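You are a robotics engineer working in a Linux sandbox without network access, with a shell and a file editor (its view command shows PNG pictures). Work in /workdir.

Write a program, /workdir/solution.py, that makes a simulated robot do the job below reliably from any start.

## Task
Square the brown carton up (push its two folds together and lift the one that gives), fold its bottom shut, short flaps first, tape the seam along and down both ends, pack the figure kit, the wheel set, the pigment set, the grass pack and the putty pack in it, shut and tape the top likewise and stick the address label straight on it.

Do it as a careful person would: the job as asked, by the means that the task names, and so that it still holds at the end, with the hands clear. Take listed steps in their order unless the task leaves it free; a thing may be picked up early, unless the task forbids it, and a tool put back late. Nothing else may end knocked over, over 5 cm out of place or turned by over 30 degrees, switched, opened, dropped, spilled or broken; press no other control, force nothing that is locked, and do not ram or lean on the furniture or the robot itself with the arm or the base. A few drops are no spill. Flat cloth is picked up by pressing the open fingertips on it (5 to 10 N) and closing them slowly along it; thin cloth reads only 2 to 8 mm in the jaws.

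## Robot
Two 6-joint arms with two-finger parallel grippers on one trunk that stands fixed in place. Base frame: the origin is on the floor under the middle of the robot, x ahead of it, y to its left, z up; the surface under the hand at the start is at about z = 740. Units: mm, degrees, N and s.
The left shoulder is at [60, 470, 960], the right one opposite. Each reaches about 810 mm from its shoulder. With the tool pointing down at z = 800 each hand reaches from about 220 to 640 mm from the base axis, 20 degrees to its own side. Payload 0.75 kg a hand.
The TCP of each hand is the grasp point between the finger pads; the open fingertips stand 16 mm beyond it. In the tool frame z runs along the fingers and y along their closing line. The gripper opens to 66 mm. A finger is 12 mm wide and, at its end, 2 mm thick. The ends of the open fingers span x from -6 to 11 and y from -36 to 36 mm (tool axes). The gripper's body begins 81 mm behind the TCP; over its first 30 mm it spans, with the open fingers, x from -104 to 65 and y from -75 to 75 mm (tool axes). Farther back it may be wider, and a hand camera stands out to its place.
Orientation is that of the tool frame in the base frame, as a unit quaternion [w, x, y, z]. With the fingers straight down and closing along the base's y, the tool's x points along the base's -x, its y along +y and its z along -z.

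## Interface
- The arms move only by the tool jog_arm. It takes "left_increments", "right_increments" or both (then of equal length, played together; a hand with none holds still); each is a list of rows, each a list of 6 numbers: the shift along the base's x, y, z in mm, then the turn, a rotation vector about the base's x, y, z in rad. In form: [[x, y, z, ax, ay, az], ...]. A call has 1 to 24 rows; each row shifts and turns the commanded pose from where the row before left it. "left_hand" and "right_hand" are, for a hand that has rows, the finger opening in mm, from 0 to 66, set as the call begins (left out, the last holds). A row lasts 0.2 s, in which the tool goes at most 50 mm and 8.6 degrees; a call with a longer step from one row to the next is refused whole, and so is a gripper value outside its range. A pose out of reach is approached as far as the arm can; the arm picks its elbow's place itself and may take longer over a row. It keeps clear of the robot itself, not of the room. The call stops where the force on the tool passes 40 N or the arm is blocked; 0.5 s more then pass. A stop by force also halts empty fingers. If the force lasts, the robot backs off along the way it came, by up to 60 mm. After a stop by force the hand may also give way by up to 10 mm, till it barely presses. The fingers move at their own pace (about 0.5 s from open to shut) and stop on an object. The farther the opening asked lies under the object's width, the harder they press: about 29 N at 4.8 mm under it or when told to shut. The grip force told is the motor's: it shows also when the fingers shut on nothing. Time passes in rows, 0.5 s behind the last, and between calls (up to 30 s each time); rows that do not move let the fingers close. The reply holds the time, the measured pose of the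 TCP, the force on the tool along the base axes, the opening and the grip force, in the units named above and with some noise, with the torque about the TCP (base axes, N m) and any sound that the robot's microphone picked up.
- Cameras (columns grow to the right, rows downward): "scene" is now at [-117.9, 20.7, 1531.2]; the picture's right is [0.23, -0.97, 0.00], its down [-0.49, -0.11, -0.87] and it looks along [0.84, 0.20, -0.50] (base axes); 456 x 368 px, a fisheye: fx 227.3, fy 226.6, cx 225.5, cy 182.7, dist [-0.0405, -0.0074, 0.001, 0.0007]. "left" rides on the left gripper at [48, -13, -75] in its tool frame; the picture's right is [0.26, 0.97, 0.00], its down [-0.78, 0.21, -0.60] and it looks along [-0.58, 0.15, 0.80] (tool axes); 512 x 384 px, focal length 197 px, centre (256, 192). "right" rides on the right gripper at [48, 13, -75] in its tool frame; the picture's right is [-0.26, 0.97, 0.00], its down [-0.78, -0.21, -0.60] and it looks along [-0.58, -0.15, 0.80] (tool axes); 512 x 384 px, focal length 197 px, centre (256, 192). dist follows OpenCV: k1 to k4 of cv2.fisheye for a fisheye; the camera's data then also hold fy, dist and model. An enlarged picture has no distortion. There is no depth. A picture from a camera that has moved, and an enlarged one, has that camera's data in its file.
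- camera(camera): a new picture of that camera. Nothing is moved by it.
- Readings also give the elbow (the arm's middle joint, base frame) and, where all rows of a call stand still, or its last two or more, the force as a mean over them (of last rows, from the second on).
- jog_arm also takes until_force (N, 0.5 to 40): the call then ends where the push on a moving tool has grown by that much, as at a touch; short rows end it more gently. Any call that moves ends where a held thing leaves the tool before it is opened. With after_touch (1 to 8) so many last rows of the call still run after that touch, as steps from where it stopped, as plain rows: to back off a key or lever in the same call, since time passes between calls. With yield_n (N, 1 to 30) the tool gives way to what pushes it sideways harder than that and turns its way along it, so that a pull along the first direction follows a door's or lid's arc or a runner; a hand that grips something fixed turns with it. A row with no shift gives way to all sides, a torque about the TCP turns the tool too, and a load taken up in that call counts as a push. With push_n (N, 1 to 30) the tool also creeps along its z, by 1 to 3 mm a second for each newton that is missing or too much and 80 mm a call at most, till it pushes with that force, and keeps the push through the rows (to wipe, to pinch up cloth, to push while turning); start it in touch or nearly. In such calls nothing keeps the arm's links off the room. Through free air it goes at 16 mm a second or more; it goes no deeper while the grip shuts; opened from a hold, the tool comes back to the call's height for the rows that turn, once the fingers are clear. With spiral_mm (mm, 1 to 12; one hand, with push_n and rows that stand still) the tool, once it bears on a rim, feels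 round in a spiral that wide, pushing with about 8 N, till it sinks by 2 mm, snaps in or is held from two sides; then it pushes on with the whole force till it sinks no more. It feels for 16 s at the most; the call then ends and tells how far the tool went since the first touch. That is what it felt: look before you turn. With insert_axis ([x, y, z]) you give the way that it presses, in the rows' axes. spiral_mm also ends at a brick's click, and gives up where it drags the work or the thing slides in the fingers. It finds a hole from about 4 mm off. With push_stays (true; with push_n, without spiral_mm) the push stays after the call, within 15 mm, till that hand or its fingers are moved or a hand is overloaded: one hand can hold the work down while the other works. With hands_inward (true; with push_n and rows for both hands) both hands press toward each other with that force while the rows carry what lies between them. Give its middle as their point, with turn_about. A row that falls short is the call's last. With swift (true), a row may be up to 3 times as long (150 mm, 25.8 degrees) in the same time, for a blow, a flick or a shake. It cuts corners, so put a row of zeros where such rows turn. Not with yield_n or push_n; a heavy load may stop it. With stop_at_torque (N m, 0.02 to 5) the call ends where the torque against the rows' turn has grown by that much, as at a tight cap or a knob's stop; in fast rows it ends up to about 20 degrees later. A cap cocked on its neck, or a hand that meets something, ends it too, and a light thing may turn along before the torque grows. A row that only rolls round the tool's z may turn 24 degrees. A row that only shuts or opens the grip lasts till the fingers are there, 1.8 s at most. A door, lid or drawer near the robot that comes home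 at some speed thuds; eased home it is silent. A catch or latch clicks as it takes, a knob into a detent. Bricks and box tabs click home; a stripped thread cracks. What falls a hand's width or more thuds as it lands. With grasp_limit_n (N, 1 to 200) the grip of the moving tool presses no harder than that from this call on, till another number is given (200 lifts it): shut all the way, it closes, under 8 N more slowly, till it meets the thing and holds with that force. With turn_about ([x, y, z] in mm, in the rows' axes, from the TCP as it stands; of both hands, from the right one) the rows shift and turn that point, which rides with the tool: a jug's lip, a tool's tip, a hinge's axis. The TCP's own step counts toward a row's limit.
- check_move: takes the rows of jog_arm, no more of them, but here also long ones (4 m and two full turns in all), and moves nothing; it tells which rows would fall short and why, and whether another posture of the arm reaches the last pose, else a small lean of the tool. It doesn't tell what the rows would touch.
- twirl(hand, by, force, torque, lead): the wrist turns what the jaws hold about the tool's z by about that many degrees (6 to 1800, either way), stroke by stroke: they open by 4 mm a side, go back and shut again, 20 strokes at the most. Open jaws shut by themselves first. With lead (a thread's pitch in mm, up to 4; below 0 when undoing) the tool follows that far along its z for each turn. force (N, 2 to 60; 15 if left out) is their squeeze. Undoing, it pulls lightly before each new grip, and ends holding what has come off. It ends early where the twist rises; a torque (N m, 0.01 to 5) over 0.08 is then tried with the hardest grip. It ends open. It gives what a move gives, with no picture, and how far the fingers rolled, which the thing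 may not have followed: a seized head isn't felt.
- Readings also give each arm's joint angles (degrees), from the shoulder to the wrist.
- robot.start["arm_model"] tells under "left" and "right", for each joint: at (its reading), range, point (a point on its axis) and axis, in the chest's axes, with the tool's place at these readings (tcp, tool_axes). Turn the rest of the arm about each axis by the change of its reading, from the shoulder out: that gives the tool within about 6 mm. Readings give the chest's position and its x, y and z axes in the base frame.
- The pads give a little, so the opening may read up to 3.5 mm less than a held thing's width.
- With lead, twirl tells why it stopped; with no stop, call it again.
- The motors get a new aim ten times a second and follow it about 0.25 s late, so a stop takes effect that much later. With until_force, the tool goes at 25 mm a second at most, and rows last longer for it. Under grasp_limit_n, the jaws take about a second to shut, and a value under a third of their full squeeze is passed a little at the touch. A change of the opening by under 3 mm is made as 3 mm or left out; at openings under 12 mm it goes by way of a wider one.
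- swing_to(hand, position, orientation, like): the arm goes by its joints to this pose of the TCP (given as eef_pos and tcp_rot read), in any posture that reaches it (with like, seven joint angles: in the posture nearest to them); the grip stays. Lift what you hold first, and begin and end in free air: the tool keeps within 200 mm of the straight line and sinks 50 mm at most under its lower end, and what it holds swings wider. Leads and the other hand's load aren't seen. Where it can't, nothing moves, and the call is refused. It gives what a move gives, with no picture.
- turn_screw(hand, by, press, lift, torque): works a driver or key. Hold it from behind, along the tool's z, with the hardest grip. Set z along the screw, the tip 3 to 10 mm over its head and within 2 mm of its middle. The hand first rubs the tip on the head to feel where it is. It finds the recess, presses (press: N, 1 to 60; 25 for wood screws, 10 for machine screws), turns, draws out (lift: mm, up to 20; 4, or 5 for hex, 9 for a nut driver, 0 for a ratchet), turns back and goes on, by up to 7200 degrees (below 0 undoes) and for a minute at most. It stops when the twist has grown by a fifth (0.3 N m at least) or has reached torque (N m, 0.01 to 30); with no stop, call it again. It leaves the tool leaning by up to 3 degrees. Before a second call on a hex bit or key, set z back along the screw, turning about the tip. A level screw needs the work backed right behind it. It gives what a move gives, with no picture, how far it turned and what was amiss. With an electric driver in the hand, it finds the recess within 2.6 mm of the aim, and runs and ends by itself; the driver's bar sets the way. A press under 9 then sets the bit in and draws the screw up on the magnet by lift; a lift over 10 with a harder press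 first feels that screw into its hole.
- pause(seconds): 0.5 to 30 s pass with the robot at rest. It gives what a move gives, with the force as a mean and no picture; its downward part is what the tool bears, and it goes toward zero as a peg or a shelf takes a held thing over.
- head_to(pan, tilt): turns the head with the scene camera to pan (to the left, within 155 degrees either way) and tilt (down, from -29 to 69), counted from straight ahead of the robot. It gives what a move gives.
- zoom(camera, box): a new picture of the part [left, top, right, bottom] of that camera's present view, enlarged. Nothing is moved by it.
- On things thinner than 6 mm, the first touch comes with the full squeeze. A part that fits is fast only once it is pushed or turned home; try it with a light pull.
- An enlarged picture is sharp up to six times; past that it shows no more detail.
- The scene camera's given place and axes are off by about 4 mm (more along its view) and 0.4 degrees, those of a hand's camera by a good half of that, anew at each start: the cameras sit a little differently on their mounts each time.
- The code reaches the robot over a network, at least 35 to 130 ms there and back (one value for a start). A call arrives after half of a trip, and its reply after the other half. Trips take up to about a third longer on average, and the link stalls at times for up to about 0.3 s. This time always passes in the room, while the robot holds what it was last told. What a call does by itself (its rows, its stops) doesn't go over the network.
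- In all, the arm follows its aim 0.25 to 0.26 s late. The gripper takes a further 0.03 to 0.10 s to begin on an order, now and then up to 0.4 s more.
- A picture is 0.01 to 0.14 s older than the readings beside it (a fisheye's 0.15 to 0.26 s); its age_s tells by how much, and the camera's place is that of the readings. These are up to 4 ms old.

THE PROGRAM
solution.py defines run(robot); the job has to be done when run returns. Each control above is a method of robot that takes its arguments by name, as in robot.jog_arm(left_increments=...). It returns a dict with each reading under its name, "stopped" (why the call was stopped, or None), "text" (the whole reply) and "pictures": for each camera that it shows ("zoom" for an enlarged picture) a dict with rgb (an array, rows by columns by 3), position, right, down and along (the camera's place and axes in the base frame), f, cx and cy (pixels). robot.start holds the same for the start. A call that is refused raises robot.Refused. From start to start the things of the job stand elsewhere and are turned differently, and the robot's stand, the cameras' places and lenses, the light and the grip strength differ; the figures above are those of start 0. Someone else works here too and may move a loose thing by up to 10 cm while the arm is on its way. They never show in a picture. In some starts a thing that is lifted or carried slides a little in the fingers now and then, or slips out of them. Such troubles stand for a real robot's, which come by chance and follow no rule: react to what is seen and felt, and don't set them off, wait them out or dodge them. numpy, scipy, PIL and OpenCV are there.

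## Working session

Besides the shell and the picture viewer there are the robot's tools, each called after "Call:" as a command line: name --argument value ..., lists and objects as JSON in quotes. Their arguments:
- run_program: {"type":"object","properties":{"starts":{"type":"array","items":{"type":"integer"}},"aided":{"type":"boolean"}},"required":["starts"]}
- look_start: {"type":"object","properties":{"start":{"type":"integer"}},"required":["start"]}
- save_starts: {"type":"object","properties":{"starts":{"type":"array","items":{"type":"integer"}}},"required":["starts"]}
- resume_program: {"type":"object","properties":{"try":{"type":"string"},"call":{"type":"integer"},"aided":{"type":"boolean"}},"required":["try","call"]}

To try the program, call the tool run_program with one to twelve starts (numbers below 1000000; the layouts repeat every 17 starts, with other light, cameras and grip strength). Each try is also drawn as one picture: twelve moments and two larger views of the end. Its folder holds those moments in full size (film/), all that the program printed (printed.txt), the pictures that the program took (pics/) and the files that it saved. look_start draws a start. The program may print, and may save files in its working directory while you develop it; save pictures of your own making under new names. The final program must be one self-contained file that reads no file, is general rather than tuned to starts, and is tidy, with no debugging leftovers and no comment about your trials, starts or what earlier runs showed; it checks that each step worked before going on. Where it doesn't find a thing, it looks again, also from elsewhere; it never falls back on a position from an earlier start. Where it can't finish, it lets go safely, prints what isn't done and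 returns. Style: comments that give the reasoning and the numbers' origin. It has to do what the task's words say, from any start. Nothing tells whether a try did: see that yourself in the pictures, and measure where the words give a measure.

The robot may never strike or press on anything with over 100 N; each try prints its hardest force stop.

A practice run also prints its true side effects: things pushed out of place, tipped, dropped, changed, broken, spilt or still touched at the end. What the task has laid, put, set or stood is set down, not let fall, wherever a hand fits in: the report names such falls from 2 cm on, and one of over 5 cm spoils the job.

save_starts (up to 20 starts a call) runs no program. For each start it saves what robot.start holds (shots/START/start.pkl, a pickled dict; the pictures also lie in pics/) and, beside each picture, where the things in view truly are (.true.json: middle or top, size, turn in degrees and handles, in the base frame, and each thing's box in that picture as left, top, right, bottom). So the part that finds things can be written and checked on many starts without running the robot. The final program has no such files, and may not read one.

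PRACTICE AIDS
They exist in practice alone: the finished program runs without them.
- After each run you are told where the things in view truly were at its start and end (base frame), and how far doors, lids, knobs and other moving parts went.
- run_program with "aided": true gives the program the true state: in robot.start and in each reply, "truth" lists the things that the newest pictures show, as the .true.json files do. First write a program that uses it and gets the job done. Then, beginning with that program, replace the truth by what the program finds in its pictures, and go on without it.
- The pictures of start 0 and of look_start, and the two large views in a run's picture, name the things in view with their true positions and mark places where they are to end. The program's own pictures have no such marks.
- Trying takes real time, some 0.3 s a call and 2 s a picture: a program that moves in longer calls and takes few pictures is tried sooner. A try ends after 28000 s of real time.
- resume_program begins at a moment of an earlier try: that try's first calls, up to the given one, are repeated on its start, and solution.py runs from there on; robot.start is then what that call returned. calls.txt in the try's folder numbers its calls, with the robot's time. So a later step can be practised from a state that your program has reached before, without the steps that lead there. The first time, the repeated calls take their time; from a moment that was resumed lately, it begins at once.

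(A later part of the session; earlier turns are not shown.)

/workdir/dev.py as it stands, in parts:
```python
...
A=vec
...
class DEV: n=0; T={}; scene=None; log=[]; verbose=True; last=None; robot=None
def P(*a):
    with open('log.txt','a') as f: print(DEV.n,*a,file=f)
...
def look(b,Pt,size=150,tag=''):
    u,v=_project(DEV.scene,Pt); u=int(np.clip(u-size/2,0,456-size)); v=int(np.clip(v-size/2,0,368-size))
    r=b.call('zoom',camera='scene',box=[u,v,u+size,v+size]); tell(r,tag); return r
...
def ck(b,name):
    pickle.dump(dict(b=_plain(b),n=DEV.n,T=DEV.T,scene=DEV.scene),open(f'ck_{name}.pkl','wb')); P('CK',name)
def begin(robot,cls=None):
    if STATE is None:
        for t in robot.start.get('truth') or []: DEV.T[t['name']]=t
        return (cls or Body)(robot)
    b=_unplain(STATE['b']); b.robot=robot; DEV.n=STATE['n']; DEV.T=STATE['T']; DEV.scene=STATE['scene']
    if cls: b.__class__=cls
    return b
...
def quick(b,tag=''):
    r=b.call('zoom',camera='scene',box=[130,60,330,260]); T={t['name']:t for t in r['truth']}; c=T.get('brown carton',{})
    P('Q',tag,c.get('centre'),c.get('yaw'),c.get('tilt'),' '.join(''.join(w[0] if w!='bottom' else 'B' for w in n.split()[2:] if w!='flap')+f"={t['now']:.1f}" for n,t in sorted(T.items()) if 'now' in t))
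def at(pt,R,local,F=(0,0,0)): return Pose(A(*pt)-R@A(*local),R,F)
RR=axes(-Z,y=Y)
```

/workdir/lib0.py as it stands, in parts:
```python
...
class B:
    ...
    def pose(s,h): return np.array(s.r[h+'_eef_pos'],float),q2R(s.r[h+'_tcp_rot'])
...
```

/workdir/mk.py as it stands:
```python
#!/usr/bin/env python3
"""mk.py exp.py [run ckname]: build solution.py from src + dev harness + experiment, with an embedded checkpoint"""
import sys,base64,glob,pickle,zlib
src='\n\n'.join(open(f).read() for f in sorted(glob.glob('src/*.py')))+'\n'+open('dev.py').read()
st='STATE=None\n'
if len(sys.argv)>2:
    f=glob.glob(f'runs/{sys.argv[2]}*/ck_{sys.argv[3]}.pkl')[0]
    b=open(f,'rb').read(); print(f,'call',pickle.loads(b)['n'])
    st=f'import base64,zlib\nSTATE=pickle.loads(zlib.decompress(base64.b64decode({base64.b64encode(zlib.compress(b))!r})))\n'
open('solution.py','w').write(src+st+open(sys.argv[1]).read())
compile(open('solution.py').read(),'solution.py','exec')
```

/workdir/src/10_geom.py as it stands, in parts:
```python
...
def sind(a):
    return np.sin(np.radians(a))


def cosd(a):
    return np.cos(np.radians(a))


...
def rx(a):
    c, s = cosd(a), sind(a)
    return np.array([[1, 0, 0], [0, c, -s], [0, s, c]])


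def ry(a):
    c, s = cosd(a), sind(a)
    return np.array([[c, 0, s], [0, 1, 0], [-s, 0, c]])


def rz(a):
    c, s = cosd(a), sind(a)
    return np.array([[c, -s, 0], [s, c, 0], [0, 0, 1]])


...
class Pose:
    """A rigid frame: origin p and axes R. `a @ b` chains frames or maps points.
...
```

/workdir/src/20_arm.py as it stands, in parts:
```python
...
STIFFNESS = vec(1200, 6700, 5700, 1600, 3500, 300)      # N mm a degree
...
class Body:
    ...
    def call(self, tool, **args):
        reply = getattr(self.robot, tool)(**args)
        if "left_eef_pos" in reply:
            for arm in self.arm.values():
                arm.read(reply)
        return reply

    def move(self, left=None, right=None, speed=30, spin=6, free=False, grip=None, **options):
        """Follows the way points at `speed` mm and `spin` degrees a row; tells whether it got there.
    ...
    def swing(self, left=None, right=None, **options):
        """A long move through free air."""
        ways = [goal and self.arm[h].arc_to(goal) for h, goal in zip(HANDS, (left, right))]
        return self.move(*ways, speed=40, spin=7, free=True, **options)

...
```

Call:
resume_program --try "032_start0" --call 28 --aided true

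```text
start 0: the program ran to its end; ended at 59 s after 22 calls; force stops 0; side effects: show carton right is still touched; show carton back is still touched; picture: runs/033_start0/film.png
truly, at the start (base frame, mm): brown carton middle [365.0, -65.0, 742.0], turned -90.0 degrees; figure kit middle [318.0, 117.0, 753.0], turned 177.0 degrees; brown carton inside top [325.0, -65.0, 818.0], turned -90.0 degrees; wheel set middle [320.0, 228.0, 755.0], turned 90.0 degrees; pigment set middle [486.0, 243.0, 757.0], turned -48.0 degrees; grass pack middle [476.0, 85.0, 752.0], turned -24.0 degrees; putty pack middle [620.0, 138.0, 754.0], turned 61.0 degrees; address label middle [580.0, -10.0, 815.0], turned -90.0 degrees; brown carton back bottom flap middle [281.0, -215.0, 751.0], turned to 0.0 degrees (shut 90.0, open 0.0); brown carton back wall middle [365.0, -215.0, 751.0], turned to 178.0 degrees (shut 90.0, open 0.0); brown carton front bottom flap middle [281.0, -65.0, 742.0], turned to 0.0 degrees (shut 90.0, open 0.0); brown carton left bottom flap middle [285.0, -30.0, 748.0], turned to 0.0 degrees (shut 90.0, open 0.0); brown carton left wall middle [365.0, -30.0, 748.0], turned to 2.0 degrees (shut 90.0, open 0.0); brown carton back top flap middle [449.0, -215.0, 751.0], turned to 0.0 degrees (shut 90.0, open 0.0); brown carton front top flap middle [449.0, -65.0, 742.0], turned to 0.0 degrees (shut 90.0, open 0.0); brown carton left top flap middle [445.0, -30.0, 748.0], turned to 0.0 degrees (shut 90.0, open 0.0)
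truly, at the end (base frame, mm): brown carton middle [378.0, -144.0, 742.0], turned -90.0 degrees; figure kit middle [315.0, 118.0, 753.0], turned 176.0 degrees; brown carton inside top [338.0, -145.0, 818.0], turned -90.0 degrees; wheel set middle [320.0, 228.0, 755.0], turned 90.0 degrees; pigment set middle [486.0, 243.0, 757.0], turned -48.0 degrees; grass pack middle [476.0, 85.0, 752.0], turned -24.0 degrees; putty pack middle [620.0, 138.0, 754.0], turned 61.0 degrees; address label middle [580.0, -10.0, 815.0], turned -90.0 degrees; brown carton back wall middle [377.0, -62.0, 870.0], turned to 56.5 degrees (shut 90.0, open 0.0); brown carton right wall middle [378.0, -214.0, 807.0], turned to 123.5 degrees (shut 90.0, open 0.0); brown carton back top flap middle [461.0, -61.0, 870.0], turned to 0.0 degrees (shut 90.0, open 0.0); brown carton back bottom flap middle [293.0, -62.0, 870.0], turned to 0.0 degrees (shut 90.0, open 0.0); brown carton right top flap middle [458.0, -214.0, 807.0], turned to -0.0 degrees (shut 90.0, open 0.0); brown carton right bottom flap middle [298.0, -215.0, 807.0], turned to -0.0 degrees (shut 90.0, open 0.0); brown carton front bottom flap middle [294.0, -145.0, 742.0], turned to 0.0 degrees (shut 90.0, open 0.0); brown carton left wall middle [376.0, 9.0, 805.0], turned to 123.5 degrees (shut 90.0, open 0.0)
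truly, parts that move: brown carton back bottom flap turns from 90 (shut) to 0 (open) degrees: 0 at the start, 0 to 0 on the way, 0 at the end; brown carton back wall turns from 90 (shut) to 0 (open) degrees: 178 at the start, 56.5 to 178 on the way, 56.5 at the end; brown carton front bottom flap turns from 90 (shut) to 0 (open) degrees: 0 at the start, 0 to 0 on the way, 0 at the end; brown carton left bottom flap turns from 90 (shut) to 0 (open) degrees: 0 at the start, 0 to 0 on the way, 0 at the end; brown carton left wall turns from 90 (shut) to 0 (open) degrees: 2 at the start, 2 to 123.5 on the way, 123.5 at the end; brown carton back top flap turns from 90 (shut) to 0 (open) degrees: 0 at the start, 0 to 0 on the way, 0 at the end; brown carton front top flap turns from 90 (shut) to 0 (open) degrees: 0 at the start, 0 to 0 on the way, 0 at the end; brown carton left top flap turns from 90 (shut) to 0 (open) degrees: 0 at the start, 0 to 0 on the way, 0 at the end
```

```bash
cd /workdir && ./S 3 456
```

```text
/workdir/runs/033_start0/
30 Q 73 [379.0, -72.0, 743.0] -89.0 1 bB=0.0 bt=0.0 bw=105.6 lB=0.0 lt=0.0 lw=74.4 rt=-0.0 rw=74.4
30    tips [376.8  38.7 741.5] [ 380.2 -226.2  888.6] [-9.2 15.4  2.8] [-5.5 -7.7  4.6]
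32 Q shift [377.0, -142.0, 743.0] -89.0 1 bB=0.0 bt=0.0 bw=104.4 lB=0.0 lt=0.0 lw=75.6 rB=-0.0 rw=75.6
32    tips [375.4 -31.4 741.4] [ 379.1 -291.8  889.3] [-9.6 17.3  3.4] [8.  1.  4.3]
34 Q 84 [378.0, -145.0, 744.0] -90.0 1 bB=0.0 bt=0.0 bw=90.9 lB=0.0 lt=0.0 lw=89.1 rt=-0.0 rw=89.1
34    tips [373.9 -34.9 742.3] [ 377.9 -262.   894.6] [ 9.5 -9.5 -6. ] [-6.5 -5.5  5.9]
36 Q press [378.0, -145.0, 744.0] -90.0 1 bB=0.0 bt=0.0 bw=91.4 lB=0.0 lt=0.0 lw=88.6 rt=-0.0 rw=88.6
36    tips [374.1 -34.8 742.1] [ 378.  -263.7  894.5] [ 6.4 -7.8 -3.1] [-6.4 -4.  14.5]
37 T  C[378, -145, 744] yaw-90 tilt1 In[338, -147, 821] bB=0 bt=0 bw=91 lB=0 lt=0 lw=89 rt=-0 rw=89
37 CK a
40 Q left [378.0, -144.0, 742.0] -90.0 0 bB=0.0 bt=0.0 bw=92.8 fB=0.0 ft=0.0 rB=-0.0 rt=-0.0 rw=87.2
40    tips [379.1 151.9 896.1] [ 378.2 -263.6  894.5] [ 9.1 -5.6 -3.2] [-3.2 -3.3 14.7]
42 Q 90 [378.0, -144.0, 742.0] -90.0 0 bB=0.0 bt=0.0 bw=87.2 fB=0.0 lw=92.8 rB=-0.0 rt=-0.0 rw=92.8
42    tips [378.8 152.6 896.1] [ 378.3 -249.3  894.7] [ 7.  -4.8 -2.9] [-6.6 -3.5 11.9]
43 T  C[378, -144, 742] yaw-90 tilt0 In[338, -145, 818] bB=0 bt=0 bw=87 fB=0 lw=93 rB=-0 rt=-0 rw=93
43 CK b
45 Q 100 [378.0, -144.0, 742.0] -90.0 0 bB=0.0 bt=0.0 bw=76.4 fB=0.0 lw=103.6 rB=-0.0 rt=-0.0 rw=103.6
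45    tips [378.6 152.7 896.3] [ 378.1 -222.1  890.8] [ 7.2 -5.1 -3.2] [-5.6 -1.7 12. ]
47 Q 110 [378.0, -144.0, 742.0] -90.0 0 bB=0.0 bt=0.0 bw=66.9 fB=0.0 lw=113.1 rB=-0.0 rt=-0.0 rw=113.1
47    tips [378.4 152.9 896.5] [ 378.  -198.8  883.6] [ 5.9 -3.7 -3.8] [-5.9 -2.3  8. ]
49 Q 120 [378.0, -144.0, 742.0] -90.0 0 bB=0.0 bt=0.0 bw=56.6 fB=0.0 lw=123.4 rB=-0.0 rt=-0.0 rw=123.4
49    tips [378.  152.9 896.5] [ 377.7 -175.9  871.5] [ 5.1 -3.4 -2.8] [-6.  -2.5  5.9]
50 T  C[378, -144, 742] yaw-90 tilt0 In[338, -145, 818] bB=0 bt=0 bw=57 fB=0 lw=123 rB=-0 rt=-0 rw=123
50 CK c
```

View /workdir/v/a.png

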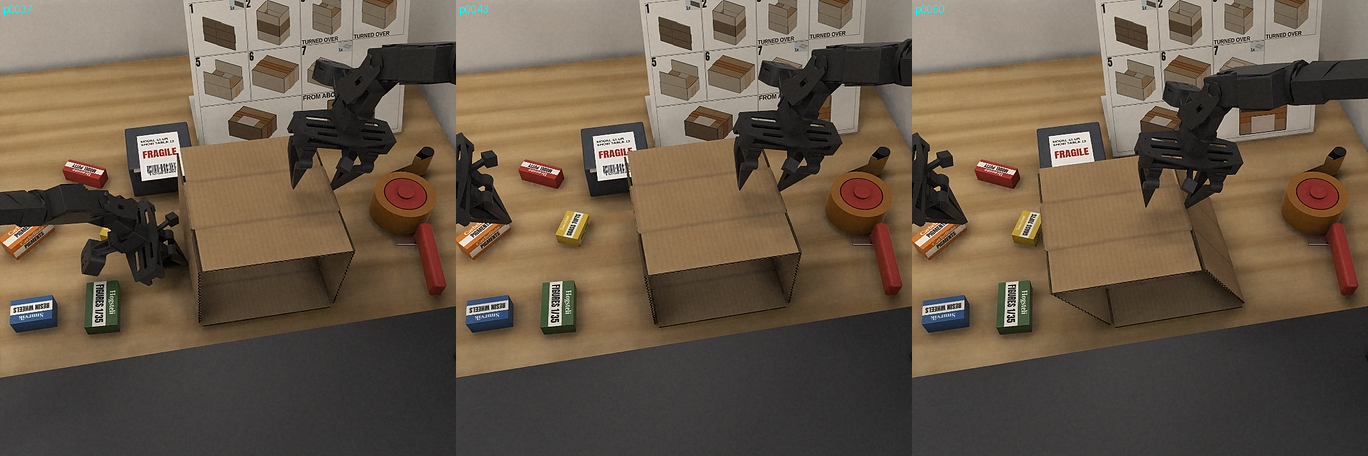

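```bash
cd /workdir && cat > e1.py <<'E'
def run(robot):
    b=begin(robot); L,R=b.arm['left'],b.arm['right']; DEV.verbose=False
    LP=A(7.5,0,16); RP=A(2.5,-33,16)
    def st(tag): quick(b,tag); P('   tips',R.pose@RP,R.force)
    def corner(t,fy,fz,r=150,by=-257): return at((379,by-r*cosd(t),744+r*sind(t)),rx(18)@RR,RP,(0,fy,-fz))
    b.move(right=[corner(t,0,8) for t in (115,110,105,100)],speed=4); st('100')
    b.move(right=[corner(100,0,0)],speed=4); st('100 light')
    for t in (90,80,70,60):
        b.move(right=[corner(t+5,0,0,151.5),corner(t,0,0,152)],speed=4); st(t)
    b.move(right=[corner(60,0,0,175)],speed=4); st('off')
    b.call('pause',seconds=10); st('pause')
    b.call('pause',seconds=30); st('pause')
E
python3 mk.py e1.py 033 c
```

```text
runs/033_start0/ck_c.pkl call 50
```

Call:
resume_program --try "033_start0" --call 50 --aided true

```text
start 0: the program ran to its end; ended at 117 s after 18 calls; force stops 0; side effects: none; picture: runs/034_start0/film.png
truly, at the start (base frame, mm): brown carton middle [365.0, -65.0, 742.0], turned -90.0 degrees; figure kit middle [318.0, 117.0, 753.0], turned 177.0 degrees; brown carton inside top [325.0, -65.0, 818.0], turned -90.0 degrees; wheel set middle [320.0, 228.0, 755.0], turned 90.0 degrees; pigment set middle [486.0, 243.0, 757.0], turned -48.0 degrees; grass pack middle [476.0, 85.0, 752.0], turned -24.0 degrees; putty pack middle [620.0, 138.0, 754.0], turned 61.0 degrees; address label middle [580.0, -10.0, 815.0], turned -90.0 degrees; brown carton back bottom flap middle [281.0, -215.0, 751.0], turned to 0.0 degrees (shut 90.0, open 0.0); brown carton back wall middle [365.0, -215.0, 751.0], turned to 178.0 degrees (shut 90.0, open 0.0); brown carton front bottom flap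 middle [281.0, -65.0, 742.0], turned to 0.0 degrees (shut 90.0, open 0.0); brown carton left bottom flap middle [285.0, -30.0, 748.0], turned to 0.0 degrees (shut 90.0, open 0.0); brown carton left wall middle [365.0, -30.0, 748.0], turned to 2.0 degrees (shut 90.0, open 0.0); brown carton back top flap middle [449.0, -215.0, 751.0], turned to 0.0 degrees (shut 90.0, open 0.0); brown carton front top flap middle [449.0, -65.0, 742.0], turned to 0.0 degrees (shut 90.0, open 0.0); brown carton left top flap middle [445.0, -30.0, 748.0], turned to 0.0 degrees (shut 90.0, open 0.0)
truly, at the end (base frame, mm): brown carton middle [378.0, -154.0, 742.0], turned -89.0 degrees; figure kit middle [315.0, 118.0, 753.0], turned 176.0 degrees; wheel set middle [320.0, 228.0, 755.0], turned 90.0 degrees; pigment set middle [486.0, 243.0, 757.0], turned -48.0 degrees; grass pack middle [476.0, 85.0, 752.0], turned -24.0 degrees; putty pack middle [620.0, 138.0, 754.0], turned 61.0 degrees; address label middle [580.0, -10.0, 815.0], turned -90.0 degrees; brown carton back wall middle [380.0, -226.0, 877.0], turned to 118.8 degrees (shut 90.0, open 0.0); brown carton right wall middle [381.0, -301.0, 809.0], turned to 61.2 degrees (shut 90.0, open 0.0); brown carton back top flap middle [463.0, -224.0, 877.0], turned to 0.0 degrees (shut 90.0, open 0.0); brown carton back bottom flap middle [296.0, -227.0, 877.0], turned to 0.0 degrees (shut 90.0, open 0.0); brown carton right top flap middle [461.0, -299.0, 808.0], turned to -0.0 degrees (shut 90.0, open 0.0); brown carton right bottom flap middle [301.0, -303.0, 808.0], turned to -0.0 degrees (shut 90.0, open 0.0); red tape gun middle [394.0, -433.0, 769.0], turned -10.0 degrees; brown carton front bottom flap middle [294.0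, -155.0, 742.0], turned to 0.0 degrees (shut 90.0, open 0.0); brown carton left wall middle [377.0, -78.0, 810.0], turned to 61.2 degrees (shut 90.0, open 0.0)
truly, parts that move: brown carton back bottom flap turns from 90 (shut) to 0 (open) degrees: 0 at the start, 0 to 0 on the way, 0 at the end; brown carton back wall turns from 90 (shut) to 0 (open) degrees: 178 at the start, 56.6 to 178 on the way, 118.8 at the end; brown carton front bottom flap turns from 90 (shut) to 0 (open) degrees: 0 at the start, 0 to 0 on the way, 0 at the end; brown carton left bottom flap turns from 90 (shut) to 0 (open) degrees: 0 at the start, 0 to 0 on the way, 0 at the end; brown carton left wall turns from 90 (shut) to 0 (open) degrees: 2 at the start, 2 to 123.4 on the way, 61.2 at the end; brown carton back top flap turns from 90 (shut) to 0 (open) degrees: 0 at the start, 0 to 0 on the way, 0 at the end; brown carton front top flap turns from 90 (shut) to 0 (open) degrees: 0 at the start, 0 to 0 on the way, 0 at the end; brown carton left top flap turns from 90 (shut) to 0 (open) degrees: 0 at the start, 0 to 0 on the way, 0 at the end
```

```bash
cd /workdir && ./S 3 456
```

```text
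/workdir/runs/034_start0/
52 Q 100 [377.0, -154.0, 742.0] -89.0 0 bB=0.0 bt=0.0 bw=75.3 fB=0.0 lt=0.0 lw=104.7 rB=-0.0 rt=-0.0 rw=104.7
52    tips [ 378.1 -228.5  890.2] [6.6 7.2 3.8]
54 Q 100 light [377.0, -154.0, 742.0] -89.0 0 bB=0.0 bt=0.0 bw=75.9 fB=0.0 lt=0.0 lw=104.1 rB=-0.0 rt=-0.0 rw=104.1
54    tips [ 377.8 -229.8  891. ] [5.1 4.6 0.9]
56 Q 90 [379.0, -154.0, 742.0] -89.0 0 bB=0.0 bt=0.0 bw=86.7 fB=0.0 lt=0.0 lw=93.3 rB=-0.0 rt=-0.0 rw=93.3
56    tips [ 381.2 -256.7  895. ] [ 9.1  5.7 -0.7]
58 Q 80 [379.0, -154.0, 742.0] -89.0 0 bB=0.0 bt=0.0 bw=97.4 fB=0.0 ft=0.0 lw=82.6 rB=-0.0 rt=-0.0 rw=82.6
58    tips [ 381.8 -283.9  893.4] [9.4 3.7 0.5]
60 Q 70 [379.0, -154.0, 742.0] -89.0 0 bB=0.0 bt=0.0 bw=108.0 fB=0.0 ft=0.0 rB=-0.0 rt=-0.0 rw=72.0
60    tips [ 382.8 -310.3  887.1] [9.8 2.1 3.2]
62 Q 60 [379.0, -154.0, 742.0] -88.0 0 bB=0.0 bt=0.0 bw=118.7 fB=0.0 lw=61.3 rB=-0.0 rt=-0.0 rw=61.3
62    tips [ 383.7 -334.9  876. ] [9.1 0.2 2.4]
64 Q off [378.0, -154.0, 742.0] -89.0 0 bB=0.0 bt=0.0 bw=118.8 fB=0.0 lw=61.2 rB=-0.0 rt=-0.0 rw=61.2
64    tips [ 381.1 -345.   893.1] [ 0.   1.8 -7.1]
66 Q pause [378.0, -154.0, 742.0] -89.0 0 bB=0.0 bt=0.0 bw=118.8 fB=0.0 lw=61.2 rB=-0.0 rt=-0.0 rw=61.2
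66    tips [ 383.  -344.6  895.8] [ 1.1  1.2 -3.5]
68 Q pause [378.0, -154.0, 742.0] -89.0 0 bB=0.0 bt=0.0 bw=118.8 fB=0.0 lw=61.2 rB=-0.0 rt=-0.0 rw=61.2
68    tips [ 384.1 -345.   898.7] [ 1.6  0.5 -0.7]
```

```bash
cd /workdir
cat > e1.py <<'E'
def run(robot):
    b=begin(robot); L,R=b.arm['left'],b.arm['right']; DEV.verbose=False
    LP=A(7.5,0,16); RP=A(2.5,-33,16)
    def st(tag): quick(b,tag); P('   tips',R.pose@RP,R.force)
    def corner(t,fy,fz,r=150,by=-254): return at((379,by-r*cosd(t),744+r*sind(t)),rx(18)@RR,RP,(0,fy,-fz))
    b.move(right=[corner(90,0,15),corner(90,0,0),corner(90,0,0,180)],speed=3); st('off')
    b.call('pause',seconds=10); st('pause')
E
python3 mk.py e1.py 033 b
```

```text
runs/033_start0/ck_b.pkl call 43
```

Call:
resume_program --try "033_start0" --call 43 --aided true

```text
start 0: the program ran to its end; ended at 66 s after 4 calls; force stops 0; side effects: none; picture: runs/035_start0/film.png
truly, at the start (base frame, mm): brown carton middle [365.0, -65.0, 742.0], turned -90.0 degrees; figure kit middle [318.0, 117.0, 753.0], turned 177.0 degrees; brown carton inside top [325.0, -65.0, 818.0], turned -90.0 degrees; wheel set middle [320.0, 228.0, 755.0], turned 90.0 degrees; pigment set middle [486.0, 243.0, 757.0], turned -48.0 degrees; grass pack middle [476.0, 85.0, 752.0], turned -24.0 degrees; putty pack middle [620.0, 138.0, 754.0], turned 61.0 degrees; address label middle [580.0, -10.0, 815.0], turned -90.0 degrees; brown carton back bottom flap middle [281.0, -215.0, 751.0], turned to 0.0 degrees (shut 90.0, open 0.0); brown carton back wall middle [365.0, -215.0, 751.0], turned to 178.0 degrees (shut 90.0, open 0.0); brown carton front bottom flap middle [281.0, -65.0, 742.0], turned to 0.0 degrees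 (shut 90.0, open 0.0); brown carton left bottom flap middle [285.0, -30.0, 748.0], turned to 0.0 degrees (shut 90.0, open 0.0); brown carton left wall middle [365.0, -30.0, 748.0], turned to 2.0 degrees (shut 90.0, open 0.0); brown carton back top flap middle [449.0, -215.0, 751.0], turned to 0.0 degrees (shut 90.0, open 0.0); brown carton front top flap middle [449.0, -65.0, 742.0], turned to 0.0 degrees (shut 90.0, open 0.0); brown carton left top flap middle [445.0, -30.0, 748.0], turned to 0.0 degrees (shut 90.0, open 0.0)
truly, at the end (base frame, mm): brown carton middle [376.0, -71.0, 742.0], turned -88.0 degrees; figure kit middle [315.0, 118.0, 753.0], turned 176.0 degrees; brown carton inside top [336.0, -73.0, 818.0], turned -88.0 degrees; wheel set middle [320.0, 228.0, 755.0], turned 90.0 degrees; pigment set middle [486.0, 243.0, 757.0], turned -48.0 degrees; grass pack middle [476.0, 85.0, 752.0], turned -24.0 degrees; putty pack middle [620.0, 138.0, 754.0], turned 61.0 degrees; address label middle [580.0, -10.0, 815.0], turned -90.0 degrees; brown carton back wall middle [380.0, -186.0, 841.0], turned to 140.3 degrees (shut 90.0, open 0.0); brown carton back top flap middle [464.0, -183.0, 841.0], turned to 0.0 degrees (shut 90.0, open 0.0); brown carton back bottom flap middle [296.0, -189.0, 841.0], turned to 0.0 degrees (shut 90.0, open 0.0); brown carton right bottom flap middle [302.0, -243.0, 790.0], turned to -0.0 degrees (shut 90.0, open 0.0); brown carton left wall middle [374.0, -18.0, 793.0], turned to 39.7 degrees (shut 90.0, open 0.0); brown carton left top flap middle [454.0, -15.0, 793.0], turned to 0.0 degrees (shut 90.0, open 0.0); brown carton left bottom flap middle [294.0, -21.0, 793.0], turned to 0.0 degrees (shut 90.0, open 0.0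); brown carton front bottom flap middle [292.0, -74.0, 742.0], turned to 0.0 degrees (shut 90.0, open 0.0)
truly, parts that move: brown carton back bottom flap turns from 90 (shut) to 0 (open) degrees: 0 at the start, 0 to 0 on the way, 0 at the end; brown carton back wall turns from 90 (shut) to 0 (open) degrees: 178 at the start, 87.2 to 178 on the way, 140.3 at the end; brown carton front bottom flap turns from 90 (shut) to 0 (open) degrees: 0 at the start, 0 to 0 on the way, 0 at the end; brown carton left bottom flap turns from 90 (shut) to 0 (open) degrees: 0 at the start, 0 to 0 on the way, 0 at the end; brown carton left wall turns from 90 (shut) to 0 (open) degrees: 2 at the start, 2 to 92.8 on the way, 39.7 at the end; brown carton back top flap turns from 90 (shut) to 0 (open) degrees: 0 at the start, 0 to 0 on the way, 0 at the end; brown carton front top flap turns from 90 (shut) to 0 (open) degrees: 0 at the start, 0 to 0 on the way, 0 at the end; brown carton left top flap turns from 90 (shut) to 0 (open) degrees: 0 at the start, 0 to 0 on the way, 0 at the end
```

```bash
cd /workdir && ./S 3 456
```

```text
/workdir/runs/035_start0/
45 Q off [376.0, -71.0, 742.0] -88.0 0 bB=0.0 bt=0.0 bw=140.3 lt=0.0 lw=39.7 rB=-0.0 rt=-0.0 rw=39.7
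45    tips [ 380.2 -253.3  920.6] [ 0.4  1.1 -7.1]
47 Q pause [376.0, -71.0, 742.0] -88.0 0 bB=0.0 bt=0.0 bw=140.3 lt=0.0 lw=39.7 rB=-0.0 rt=-0.0 rw=39.7
47    tips [ 381.1 -252.8  923.6] [ 2.8  1.5 -4.1]
```

```bash
cd /workdir && cat > e1.py <<'E'
def run(robot):
    b=begin(robot); L,R=b.arm['left'],b.arm['right']; DEV.verbose=False
    LP=A(7.5,0,16); RP=A(2.5,-33,16)
    def st(tag): quick(b,tag); P('   tips',R.pose@RP,R.force)
    def corner(t,fy,fz,r=150,by=-257): return at((379,by-r*cosd(t),744+r*sind(t)),rx(18)@RR,RP,(0,fy,-fz))
    b.move(right=[corner(t,0,6) for t in (125,130,135)],speed=4); st('135')
    b.move(right=[corner(t,0,5) for t in (140,145)],speed=4); st('145')
    ck(b,'a')
    b.move(right=[corner(t,0,2) for t in (140,130,120,110)],speed=6); st('110')
    b.move(right=[corner(t,0,2) for t in (100,95,88)],speed=6); st('88')
    b.move(right=[corner(88,0,0),corner(88,0,0,180)],speed=4); st('off')
    b.call('pause',seconds=10); st('pause'); ck(b,'b')
E
python3 mk.py e1.py 033 c
```

```text
runs/033_start0/ck_c.pkl call 50
```

Call:
resume_program --try "033_start0" --call 50 --aided true

```text
start 0: the program ran to its end; ended at 85 s after 12 calls; force stops 0; side effects: show carton right is still touched; show carton back is still touched; picture: runs/036_start0/film.png
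truly, at the start (base frame, mm): brown carton middle [365.0, -65.0, 742.0], turned -90.0 degrees; figure kit middle [318.0, 117.0, 753.0], turned 177.0 degrees; brown carton inside top [325.0, -65.0, 818.0], turned -90.0 degrees; wheel set middle [320.0, 228.0, 755.0], turned 90.0 degrees; pigment set middle [486.0, 243.0, 757.0], turned -48.0 degrees; grass pack middle [476.0, 85.0, 752.0], turned -24.0 degrees; putty pack middle [620.0, 138.0, 754.0], turned 61.0 degrees; address label middle [580.0, -10.0, 815.0], turned -90.0 degrees; brown carton back bottom flap middle [281.0, -215.0, 751.0], turned to 0.0 degrees (shut 90.0, open 0.0); brown carton back wall middle [365.0, -215.0, 751.0], turned to 178.0 degrees (shut 90.0, open 0.0); brown carton front bottom flap middle [281.0, -65.0, 742.0], turned to 0.0 degrees (shut 90.0, open 0.0); brown carton left bottom flap middle [285.0, -30.0, 748.0], turned to 0.0 degrees (shut 90.0, open 0.0); brown carton left wall middle [365.0, -30.0, 748.0], turned to 2.0 degrees (shut 90.0, open 0.0); brown carton back top flap middle [449.0, -215.0, 751.0], turned to 0.0 degrees (shut 90.0, open 0.0); brown carton front top flap middle [449.0, -65.0, 742.0], turned to 0.0 degrees (shut 90.0, open 0.0); brown carton left top flap middle [445.0, -30.0, 748.0], turned to 0.0 degrees (shut 90.0, open 0.0)
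truly, at the end (base frame, mm): brown carton middle [382.0, -257.0, 775.0], turned -86.0 degrees; figure kit middle [315.0, 118.0, 753.0], turned 176.0 degrees; wheel set middle [320.0, 228.0, 755.0], turned 90.0 degrees; pigment set middle [486.0, 243.0, 757.0], turned -48.0 degrees; grass pack middle [476.0, 85.0, 752.0], turned -24.0 degrees; putty pack middle [620.0, 138.0, 754.0], turned 61.0 degrees; address label middle [580.0, -10.0, 815.0], turned -90.0 degrees; brown carton back wall middle [374.0, -157.0, 891.0], turned to 66.1 degrees (shut 90.0, open 0.0); brown carton right wall middle [385.0, -313.0, 868.0], turned to 113.9 degrees (shut 90.0, open 0.0); brown carton back top flap middle [457.0, -151.0, 892.0], turned to 0.0 degrees (shut 90.0, open 0.0); brown carton back bottom flap middle [290.0, -163.0, 890.0], turned to 0.0 degrees (shut 90.0, open 0.0); brown carton right top flap middle [465.0, -307.0, 869.0], turned to -0.0 degrees (shut 90.0, open 0.0); brown carton right bottom flap middle [305.0, -319.0, 867.0], turned to -0.0 degrees (shut 90.0, open 0.0); brown carton front bottom flap middle [299.0, -263.0, 775.0], turned to 0.6 degrees (shut 90.0, open 0.0); brown carton left wall middle [371.0, -101.0, 799.0], turned to 113.9 degrees (shut 90.0, open 0.0); brown carton left top flap middle [450.0, -95.0, 800.0], turned to 0.0 degrees (shut 90.0, open 0.0)
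truly, parts that move: brown carton back bottom flap turns from 90 (shut) to 0 (open) degrees: 0 at the start, 0 to 0 on the way, 0 at the end; brown carton back wall turns from 90 (shut) to 0 (open) degrees: 178 at the start, 45 to 178 on the way, 66.1 at the end; brown carton front bottom flap turns from 90 (shut) to 0 (open) degrees: 0 at the start, 0 to 0.6 on the way, 0.6 at the end; brown carton left bottom flap turns from 90 (shut) to 0 (open) degrees: 0 at the start, 0 to 0 on the way, 0 at the end; brown carton left wall turns from 90 (shut) to 0 (open) degrees: 2 at the start, 2 to 135 on the way, 113.9 at the end; brown carton back top flap turns from 90 (shut) to 0 (open) degrees: 0 at the start, 0 to 0 on the way, 0 at the end; brown carton front top flap turns from 90 (shut) to 0 (open) degrees: 0 at the start, 0 to 0 on the way, 0 at the end; brown carton left top flap turns from 90 (shut) to 0 (open) degrees: 0 at the start, 0 to 0 on the way, 0 at the end
```

```bash
cd /workdir && ./S 3 456
```

```text
/workdir/runs/036_start0/
52 Q 135 [379.0, -146.0, 742.0] -89.0 0 bB=0.0 bt=0.0 bw=45.0 fB=0.0 lw=135.0 rB=-0.0 rt=-0.0 rw=135.0
52    tips [ 381.8 -153.   852.2] [-9.1 -9.3 12.3]
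54 Q 145 [389.0, -131.0, 742.0] -89.0 0 bB=0.0 bt=0.0 bw=45.0 fB=0.0 lt=0.0 rB=-0.0 rt=-0.0 rw=135.0
54    tips [ 391.8 -137.9  851.7] [-13.4 -18.9  32.4]
54 CK a
56 Q 110 [375.0, -177.0, 747.0] -86.0 3 bB=0.0 bt=0.0 bw=59.3 fB=0.4 lw=120.7 rB=-0.0 rt=-0.0 rw=120.7
56    tips [ 379.3 -206.6  881. ] [10.2  7.6 -3.5]
58 Q 88 [376.0, -222.0, 748.0] -86.0 3 bB=0.0 bt=0.0 bw=64.9 fB=0.4 lw=115.1 rB=-0.0 rt=-0.0 rw=115.1
58    tips [ 379.8 -262.3  889.7] [10.1  5.5 -3.2]
60 Q off [380.0, -243.0, 769.0] -86.0 14 bB=0.0 bt=0.0 bw=68.7 fB=0.6 lw=111.3 rB=-0.0 rt=-0.0 rw=111.3
60    tips [ 381.5 -264.2  920.9] [ 0.8  0.4 -6.6]
62 Q pause [382.0, -257.0, 775.0] -86.0 18 bB=0.0 bt=0.0 bw=66.0 fB=0.6 lw=114.0 rB=-0.0 rt=-0.0 rw=114.0
62    tips [ 382.9 -264.   924.2] [ 2.7  1.7 -4.4]
62 CK b
```

```bash
cd /workdir && cat > e1.py <<'E'
def run(robot):
    b=begin(robot); L,R=b.arm['left'],b.arm['right']; DEV.verbose=False
    LP=A(7.5,0,16); RP=A(2.5,-33,16)
    def st(tag): quick(b,tag); P('   tips',R.pose@RP,R.force)
    def corner(t,fy,fz,r=150,by=-257): return at((379,by-r*cosd(t),744+r*sind(t)),rx(18)@RR,RP,(0,fy,-fz))
    b.move(right=[corner(t,0,5) for t in (125,130,132)],speed=4); st('132')
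    b.move(right=[corner(t,0,1,by=-255) for t in (130,120,110)],speed=6); st('110')
    b.move(right=[corner(t,0,1,by=-255) for t in (100,95,92)],speed=6); st('92')
    b.move(right=[corner(92,0,0,by=-255),corner(92,0,0,180)],speed=3); st('off')
    b.call('pause',seconds=10); st('pause'); ck(b,'b')
E
python3 mk.py e1.py 033 c
```

```text
runs/033_start0/ck_c.pkl call 50
```

Call:
resume_program --try "033_start0" --call 50 --aided true

```text
start 0: the program ran to its end; ended at 81 s after 10 calls; force stops 0; side effects: none; picture: runs/037_start0/film.png
truly, at the start (base frame, mm): brown carton middle [365.0, -65.0, 742.0], turned -90.0 degrees; figure kit middle [318.0, 117.0, 753.0], turned 177.0 degrees; brown carton inside top [325.0, -65.0, 818.0], turned -90.0 degrees; wheel set middle [320.0, 228.0, 755.0], turned 90.0 degrees; pigment set middle [486.0, 243.0, 757.0], turned -48.0 degrees; grass pack middle [476.0, 85.0, 752.0], turned -24.0 degrees; putty pack middle [620.0, 138.0, 754.0], turned 61.0 degrees; address label middle [580.0, -10.0, 815.0], turned -90.0 degrees; brown carton back bottom flap middle [281.0, -215.0, 751.0], turned to 0.0 degrees (shut 90.0, open 0.0); brown carton back wall middle [365.0, -215.0, 751.0], turned to 178.0 degrees (shut 90.0, open 0.0); brown carton front bottom flap middle [281.0, -65.0, 742.0], turned to 0.0 degrees (shut 90.0, open 0.0); brown carton left bottom flap middle [285.0, -30.0, 748.0], turned to 0.0 degrees (shut 90.0, open 0.0); brown carton left wall middle [365.0, -30.0, 748.0], turned to 2.0 degrees (shut 90.0, open 0.0); brown carton back top flap middle [449.0, -215.0, 751.0], turned to 0.0 degrees (shut 90.0, open 0.0); brown carton front top flap middle [449.0, -65.0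, 742.0], turned to 0.0 degrees (shut 90.0, open 0.0); brown carton left top flap middle [445.0, -30.0, 748.0], turned to 0.0 degrees (shut 90.0, open 0.0)
truly, at the end (base frame, mm): brown carton middle [378.0, -147.0, 742.0], turned -89.0 degrees; figure kit middle [315.0, 118.0, 753.0], turned 176.0 degrees; wheel set middle [320.0, 228.0, 755.0], turned 90.0 degrees; pigment set middle [486.0, 243.0, 757.0], turned -48.0 degrees; grass pack middle [476.0, 85.0, 752.0], turned -24.0 degrees; putty pack middle [620.0, 138.0, 754.0], turned 61.0 degrees; address label middle [580.0, -10.0, 815.0], turned -90.0 degrees; brown carton back wall middle [378.0, -168.0, 894.0], turned to 98.3 degrees (shut 90.0, open 0.0); brown carton back top flap middle [462.0, -167.0, 894.0], turned to 0.0 degrees (shut 90.0, open 0.0); brown carton back bottom flap middle [294.0, -169.0, 894.0], turned to 0.0 degrees (shut 90.0, open 0.0); brown carton right wall middle [379.0, -269.0, 818.0], turned to 81.7 degrees (shut 90.0, open 0.0); brown carton right top flap middle [459.0, -268.0, 817.0], turned to -0.0 degrees (shut 90.0, open 0.0); brown carton right bottom flap middle [299.0, -270.0, 817.0], turned to -0.0 degrees (shut 90.0, open 0.0); brown carton left wall middle [376.0, -45.0, 818.0], turned to 81.7 degrees (shut 90.0, open 0.0); brown carton left top flap middle [456.0, -44.0, 818.0], turned to 0.0 degrees (shut 90.0, open 0.0); brown carton front top flap middle [462.0, -146.0, 742.0], turned to 0.0 degrees (shut 90.0, open 0.0)
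truly, parts that move: brown carton back bottom flap turns from 90 (shut) to 0 (open) degrees: 0 at the start, 0 to 0 on the way, 0 at the end; brown carton back wall turns from 90 (shut) to 0 (open) degrees: 178 at the start, 45.7 to 178 on the way, 98.3 at the end; brown carton front bottom flap turns from 90 (shut) to 0 (open) degrees: 0 at the start, 0 to 0 on the way, 0 at the end; brown carton left bottom flap turns from 90 (shut) to 0 (open) degrees: 0 at the start, 0 to 0 on the way, 0 at the end; brown carton left wall turns from 90 (shut) to 0 (open) degrees: 2 at the start, 2 to 134.3 on the way, 81.7 at the end; brown carton back top flap turns from 90 (shut) to 0 (open) degrees: 0 at the start, 0 to 0 on the way, 0 at the end; brown carton front top flap turns from 90 (shut) to 0 (open) degrees: 0 at the start, 0 to 0 on the way, 0 at the end; brown carton left top flap turns from 90 (shut) to 0 (open) degrees: 0 at the start, 0 to 0 on the way, 0 at the end
```

```bash
cd /workdir && ./S 3 456
```

```text
/workdir/runs/037_start0/
52 Q 132 [378.0, -146.0, 742.0] -89.0 0 bB=0.0 bt=0.0 bw=45.7 fB=0.0 lw=134.3 rB=-0.0 rt=-0.0 rw=134.3
52    tips [ 379.2 -154.9  854.1] [-6.8 -4.6  3.5]
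54 Q 110 [378.0, -147.0, 742.0] -89.0 0 bB=0.0 bt=0.0 bw=67.4 fB=0.0 lw=112.6 rB=-0.0 rt=-0.0 rw=112.6
54    tips [ 380.5 -201.6  884.2] [ 8.   8.3 -0.8]
56 Q 92 [378.0, -147.0, 742.0] -89.0 0 bB=0.0 bt=0.0 bw=85.8 fB=0.0 lw=94.2 rB=-0.0 rt=-0.0 rw=94.2
56    tips [ 381.  -247.6  894.7] [8.2 5.8 2.7]
58 Q off [378.0, -147.0, 742.0] -89.0 0 bB=0.0 bt=0.0 bw=98.3 lt=0.0 lw=81.7 rB=-0.0 rt=-0.0 rw=81.7
58    tips [ 381.5 -251.4  921. ] [ 0.8  0.1 -7.3]
60 Q pause [378.0, -147.0, 742.0] -89.0 0 bB=0.0 bt=0.0 bw=98.3 lt=0.0 lw=81.7 rB=-0.0 rt=-0.0 rw=81.7
60    tips [ 383.  -250.8  924.3] [ 2.   1.9 -4.7]
60 CK b
```

```bash
cd /workdir && cat > e1.py <<'E'
def run(robot):
    b=begin(robot); L,R=b.arm['left'],b.arm['right']; DEV.verbose=False
    LP=A(7.5,0,16); RP=A(2.5,-33,16)
    def st(tag): quick(b,tag); P('   tips',R.pose@RP,R.force)
    def corner(t,fy,fz,r=150,by=-257): return at((379,by-r*cosd(t),744+r*sind(t)),rx(18)@RR,RP,(0,fy,-fz))
    b.move(right=[corner(t,0,5) for t in (125,130,132)],speed=4); st('132')
    b.call('pause',seconds=25); st('pause')
    for k in range(2):
        b.move(right=[corner(t,0,1,by=-255) for t in (130,120,110,100)],speed=10)
        b.move(right=[corner(t,0,5) for t in (100,110,120,125,130,132)],speed=10); st('132')
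    b.move(right=[corner(t,0,1,by=-255) for t in (130,120,110)],speed=6); st('110')
    b.move(right=[corner(t,0,1,by=-255) for t in (100,95,88)],speed=6); st('88')
    b.move(right=[corner(88,0,0,by=-255),corner(88,0,0,180)],speed=2); st('off')
    b.call('pause',seconds=10); st('pause'); ck(b,'b')
E
python3 mk.py e1.py 033 c
```

```text
runs/033_start0/ck_c.pkl call 50
```

Call:
resume_program --try "033_start0" --call 50 --aided true

```text
start 0: the program ran to its end; ended at 121 s after 18 calls; force stops 0; side effects: none; picture: runs/038_start0/film.png
truly, at the start (base frame, mm): brown carton middle [365.0, -65.0, 742.0], turned -90.0 degrees; figure kit middle [318.0, 117.0, 753.0], turned 177.0 degrees; brown carton inside top [325.0, -65.0, 818.0], turned -90.0 degrees; wheel set middle [320.0, 228.0, 755.0], turned 90.0 degrees; pigment set middle [486.0, 243.0, 757.0], turned -48.0 degrees; grass pack middle [476.0, 85.0, 752.0], turned -24.0 degrees; putty pack middle [620.0, 138.0, 754.0], turned 61.0 degrees; address label middle [580.0, -10.0, 815.0], turned -90.0 degrees; brown carton back bottom flap middle [281.0, -215.0, 751.0], turned to 0.0 degrees (shut 90.0, open 0.0); brown carton back wall middle [365.0, -215.0, 751.0], turned to 178.0 degrees (shut 90.0, open 0.0); brown carton front bottom flap middle [281.0, -65.0, 742.0], turned to 0.0 degrees (shut 90.0, open 0.0); brown carton left bottom flap middle [285.0, -30.0, 748.0], turned to 0.0 degrees (shut 90.0, open 0.0); brown carton left wall middle [365.0, -30.0, 748.0], turned to 2.0 degrees (shut 90.0, open 0.0); brown carton back top flap middle [449.0, -215.0, 751.0], turned to 0.0 degrees (shut 90.0, open 0.0); brown carton front top flap middle [449.0,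 -65.0, 742.0], turned to 0.0 degrees (shut 90.0, open 0.0); brown carton left top flap middle [445.0, -30.0, 748.0], turned to 0.0 degrees (shut 90.0, open 0.0)
truly, at the end (base frame, mm): brown carton middle [378.0, -148.0, 742.0], turned -89.0 degrees; figure kit middle [315.0, 118.0, 753.0], turned 176.0 degrees; wheel set middle [320.0, 228.0, 755.0], turned 90.0 degrees; pigment set middle [486.0, 243.0, 757.0], turned -48.0 degrees; grass pack middle [476.0, 85.0, 752.0], turned -24.0 degrees; putty pack middle [620.0, 138.0, 754.0], turned 61.0 degrees; address label middle [580.0, -10.0, 815.0], turned -90.0 degrees; brown carton back wall middle [378.0, -149.0, 895.0], turned to 90.3 degrees (shut 90.0, open 0.0); brown carton back top flap middle [461.0, -148.0, 895.0], turned to 0.0 degrees (shut 90.0, open 0.0); brown carton right wall middle [379.0, -260.0, 819.0], turned to 89.7 degrees (shut 90.0, open 0.0); brown carton back bottom flap middle [294.0, -150.0, 895.0], turned to 0.0 degrees (shut 90.0, open 0.0); brown carton right top flap middle [459.0, -259.0, 818.0], turned to 0.0 degrees (shut 90.0, open 0.0); brown carton right bottom flap middle [299.0, -262.0, 818.0], turned to 0.0 degrees (shut 90.0, open 0.0); brown carton left wall middle [376.0, -37.0, 819.0], turned to 89.7 degrees (shut 90.0, open 0.0); brown carton left top flap middle [456.0, -36.0, 819.0], turned to -0.0 degrees (shut 90.0, open 0.0); brown carton front top flap middle [461.0, -147.0, 742.0], turned to 0.0 degrees (shut 90.0, open 0.0)
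truly, parts that move: brown carton back bottom flap turns from 90 (shut) to 0 (open) degrees: 0 at the start, 0 to 0 on the way, 0 at the end; brown carton back wall turns from 90 (shut) to 0 (open) degrees: 178 at the start, 45 to 178 on the way, 90.3 at the end; brown carton front bottom flap turns from 90 (shut) to 0 (open) degrees: 0 at the start, 0 to 0 on the way, 0 at the end; brown carton left bottom flap turns from 90 (shut) to 0 (open) degrees: 0 at the start, 0 to 0 on the way, 0 at the end; brown carton left wall turns from 90 (shut) to 0 (open) degrees: 2 at the start, 2 to 135 on the way, 89.7 at the end; brown carton back top flap turns from 90 (shut) to 0 (open) degrees: 0 at the start, 0 to 0 on the way, 0 at the end; brown carton front top flap turns from 90 (shut) to 0 (open) degrees: 0 at the start, 0 to 0 on the way, 0 at the end; brown carton left top flap turns from 90 (shut) to 0 (open) degrees: 0 at the start, 0 to 0 on the way, -0 at the end
```

```bash
cd /workdir && ./S 3 456
```

```text
/workdir/runs/038_start0/
52 Q 132 [378.0, -146.0, 742.0] -89.0 0 bB=0.0 bt=0.0 bw=45.7 fB=0.0 lw=134.3 rB=-0.0 rt=-0.0 rw=134.3
52    tips [ 379.2 -154.9  854.1] [-6.8 -4.6  3.5]
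54 Q pause [378.0, -146.0, 742.0] -89.0 0 bB=0.0 bt=0.0 bw=45.2 fB=0.0 lw=134.8 rB=0.0 rt=0.0 rw=134.8
54    tips [ 380.9 -154.4  853.5] [-1.3 -1.6  3. ]
57 Q 132 [378.0, -146.0, 742.0] -89.0 0 bB=0.0 bt=0.0 bw=45.4 fB=0.0 lw=134.6 rB=0.0 rt=0.0 rw=134.6
57    tips [ 379.4 -154.8  854. ] [-6.6 -5.2  3.8]
60 Q 132 [378.0, -148.0, 742.0] -89.0 0 bB=0.0 bt=0.0 bw=45.0 fB=0.0 lw=135.0 rB=0.0 rt=0.0 rw=135.0
60    tips [ 379.6 -155.9  853. ] [-6.5 -5.8  3.1]
62 Q 110 [378.0, -148.0, 742.0] -89.0 0 bB=0.0 bt=0.0 bw=66.6 fB=0.0 lw=113.4 rB=0.0 rt=0.0 rw=113.4
62    tips [ 380.4 -201.4  883.5] [ 9.2  8.4 -0.6]
64 Q 88 [378.0, -148.0, 742.0] -89.0 0 bB=0.0 bt=0.0 bw=89.2 fB=0.0 ft=0.0 rB=0.0 rt=0.0 rw=90.8
64    tips [ 381.2 -258.   894.7] [6.3 5.  3.2]
66 Q off [378.0, -148.0, 742.0] -89.0 0 bB=0.0 bt=0.0 bw=90.3 ft=0.0 lw=89.7 rB=0.0 rt=0.0 rw=89.7
66    tips [ 381.6 -263.2  922.5] [ 2.9  1.5 -4. ]
68 Q pause [378.0, -148.0, 742.0] -89.0 0 bB=0.0 bt=0.0 bw=90.3 lt=-0.0 lw=89.7 rB=0.0 rt=0.0 rw=89.7
68    tips [ 382.9 -263.1  925.2] [ 3.8  2.3 -2.3]
68 CK b
```

```bash
cd /workdir
cat > e1.py <<'E'
def run(robot):
    b=begin(robot); L,R=b.arm['left'],b.arm['right']; DEV.verbose=False
    TP=A(7.5,0,16)
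    def st(tag): quick(b,tag); P('   tips',L.pose@TP,R.pose@TP,L.force,R.force,L.q,R.q)
    def hold(c,al,gap,F):
        return [at(A(*c)+s*(113.5+gap)*Y,ry(al)@rx(-45*s)@rz(90*s)@RR,TP,(0,-s*F,0)) for s in(1,-1)]
    def go(*ws,**kw): return b.move(left=[w[0] for w in ws],right=[w[1] for w in ws],**kw)
    b.move(right=R.goal+A(0,-20,30))
    l,r=hold((378,-148,920),-45,50,0)
    b.swing(left=l,right=r,grip={'left':66})
    go(hold((378,-148,819),-45,25,0),hold((378,-148,819),-45,10,0),speed=15,free=True); st('by')
    go(hold((378,-148,819),-45,0,0),hold((378,-148,819),-45,0,6),speed=3); st('held')
    look(b,A(378,-148,820),170)
    go(hold((378,-148,850),-45,0,6),hold((378,-148,900),-30,0,6),speed=10,spin=4); st('up')
    go(*[hold((378,-148,900),a,0,6) for a in(-15,0,15,30,45)],speed=10,spin=4); st('turned')
    look(b,A(378,-148,880),190)
    go(hold((378,-148,860),45,0,6),speed=5); st('down')
    go(hold((378,-148,860),45,0,0),hold((378,-148,860),45,25,0),speed=5); st('off')
    look(b,A(378,-148,880),190); ck(b,'a')
E
python3 mk.py e1.py 038 b
```

```text
runs/038_start0/ck_b.pkl call 68
```

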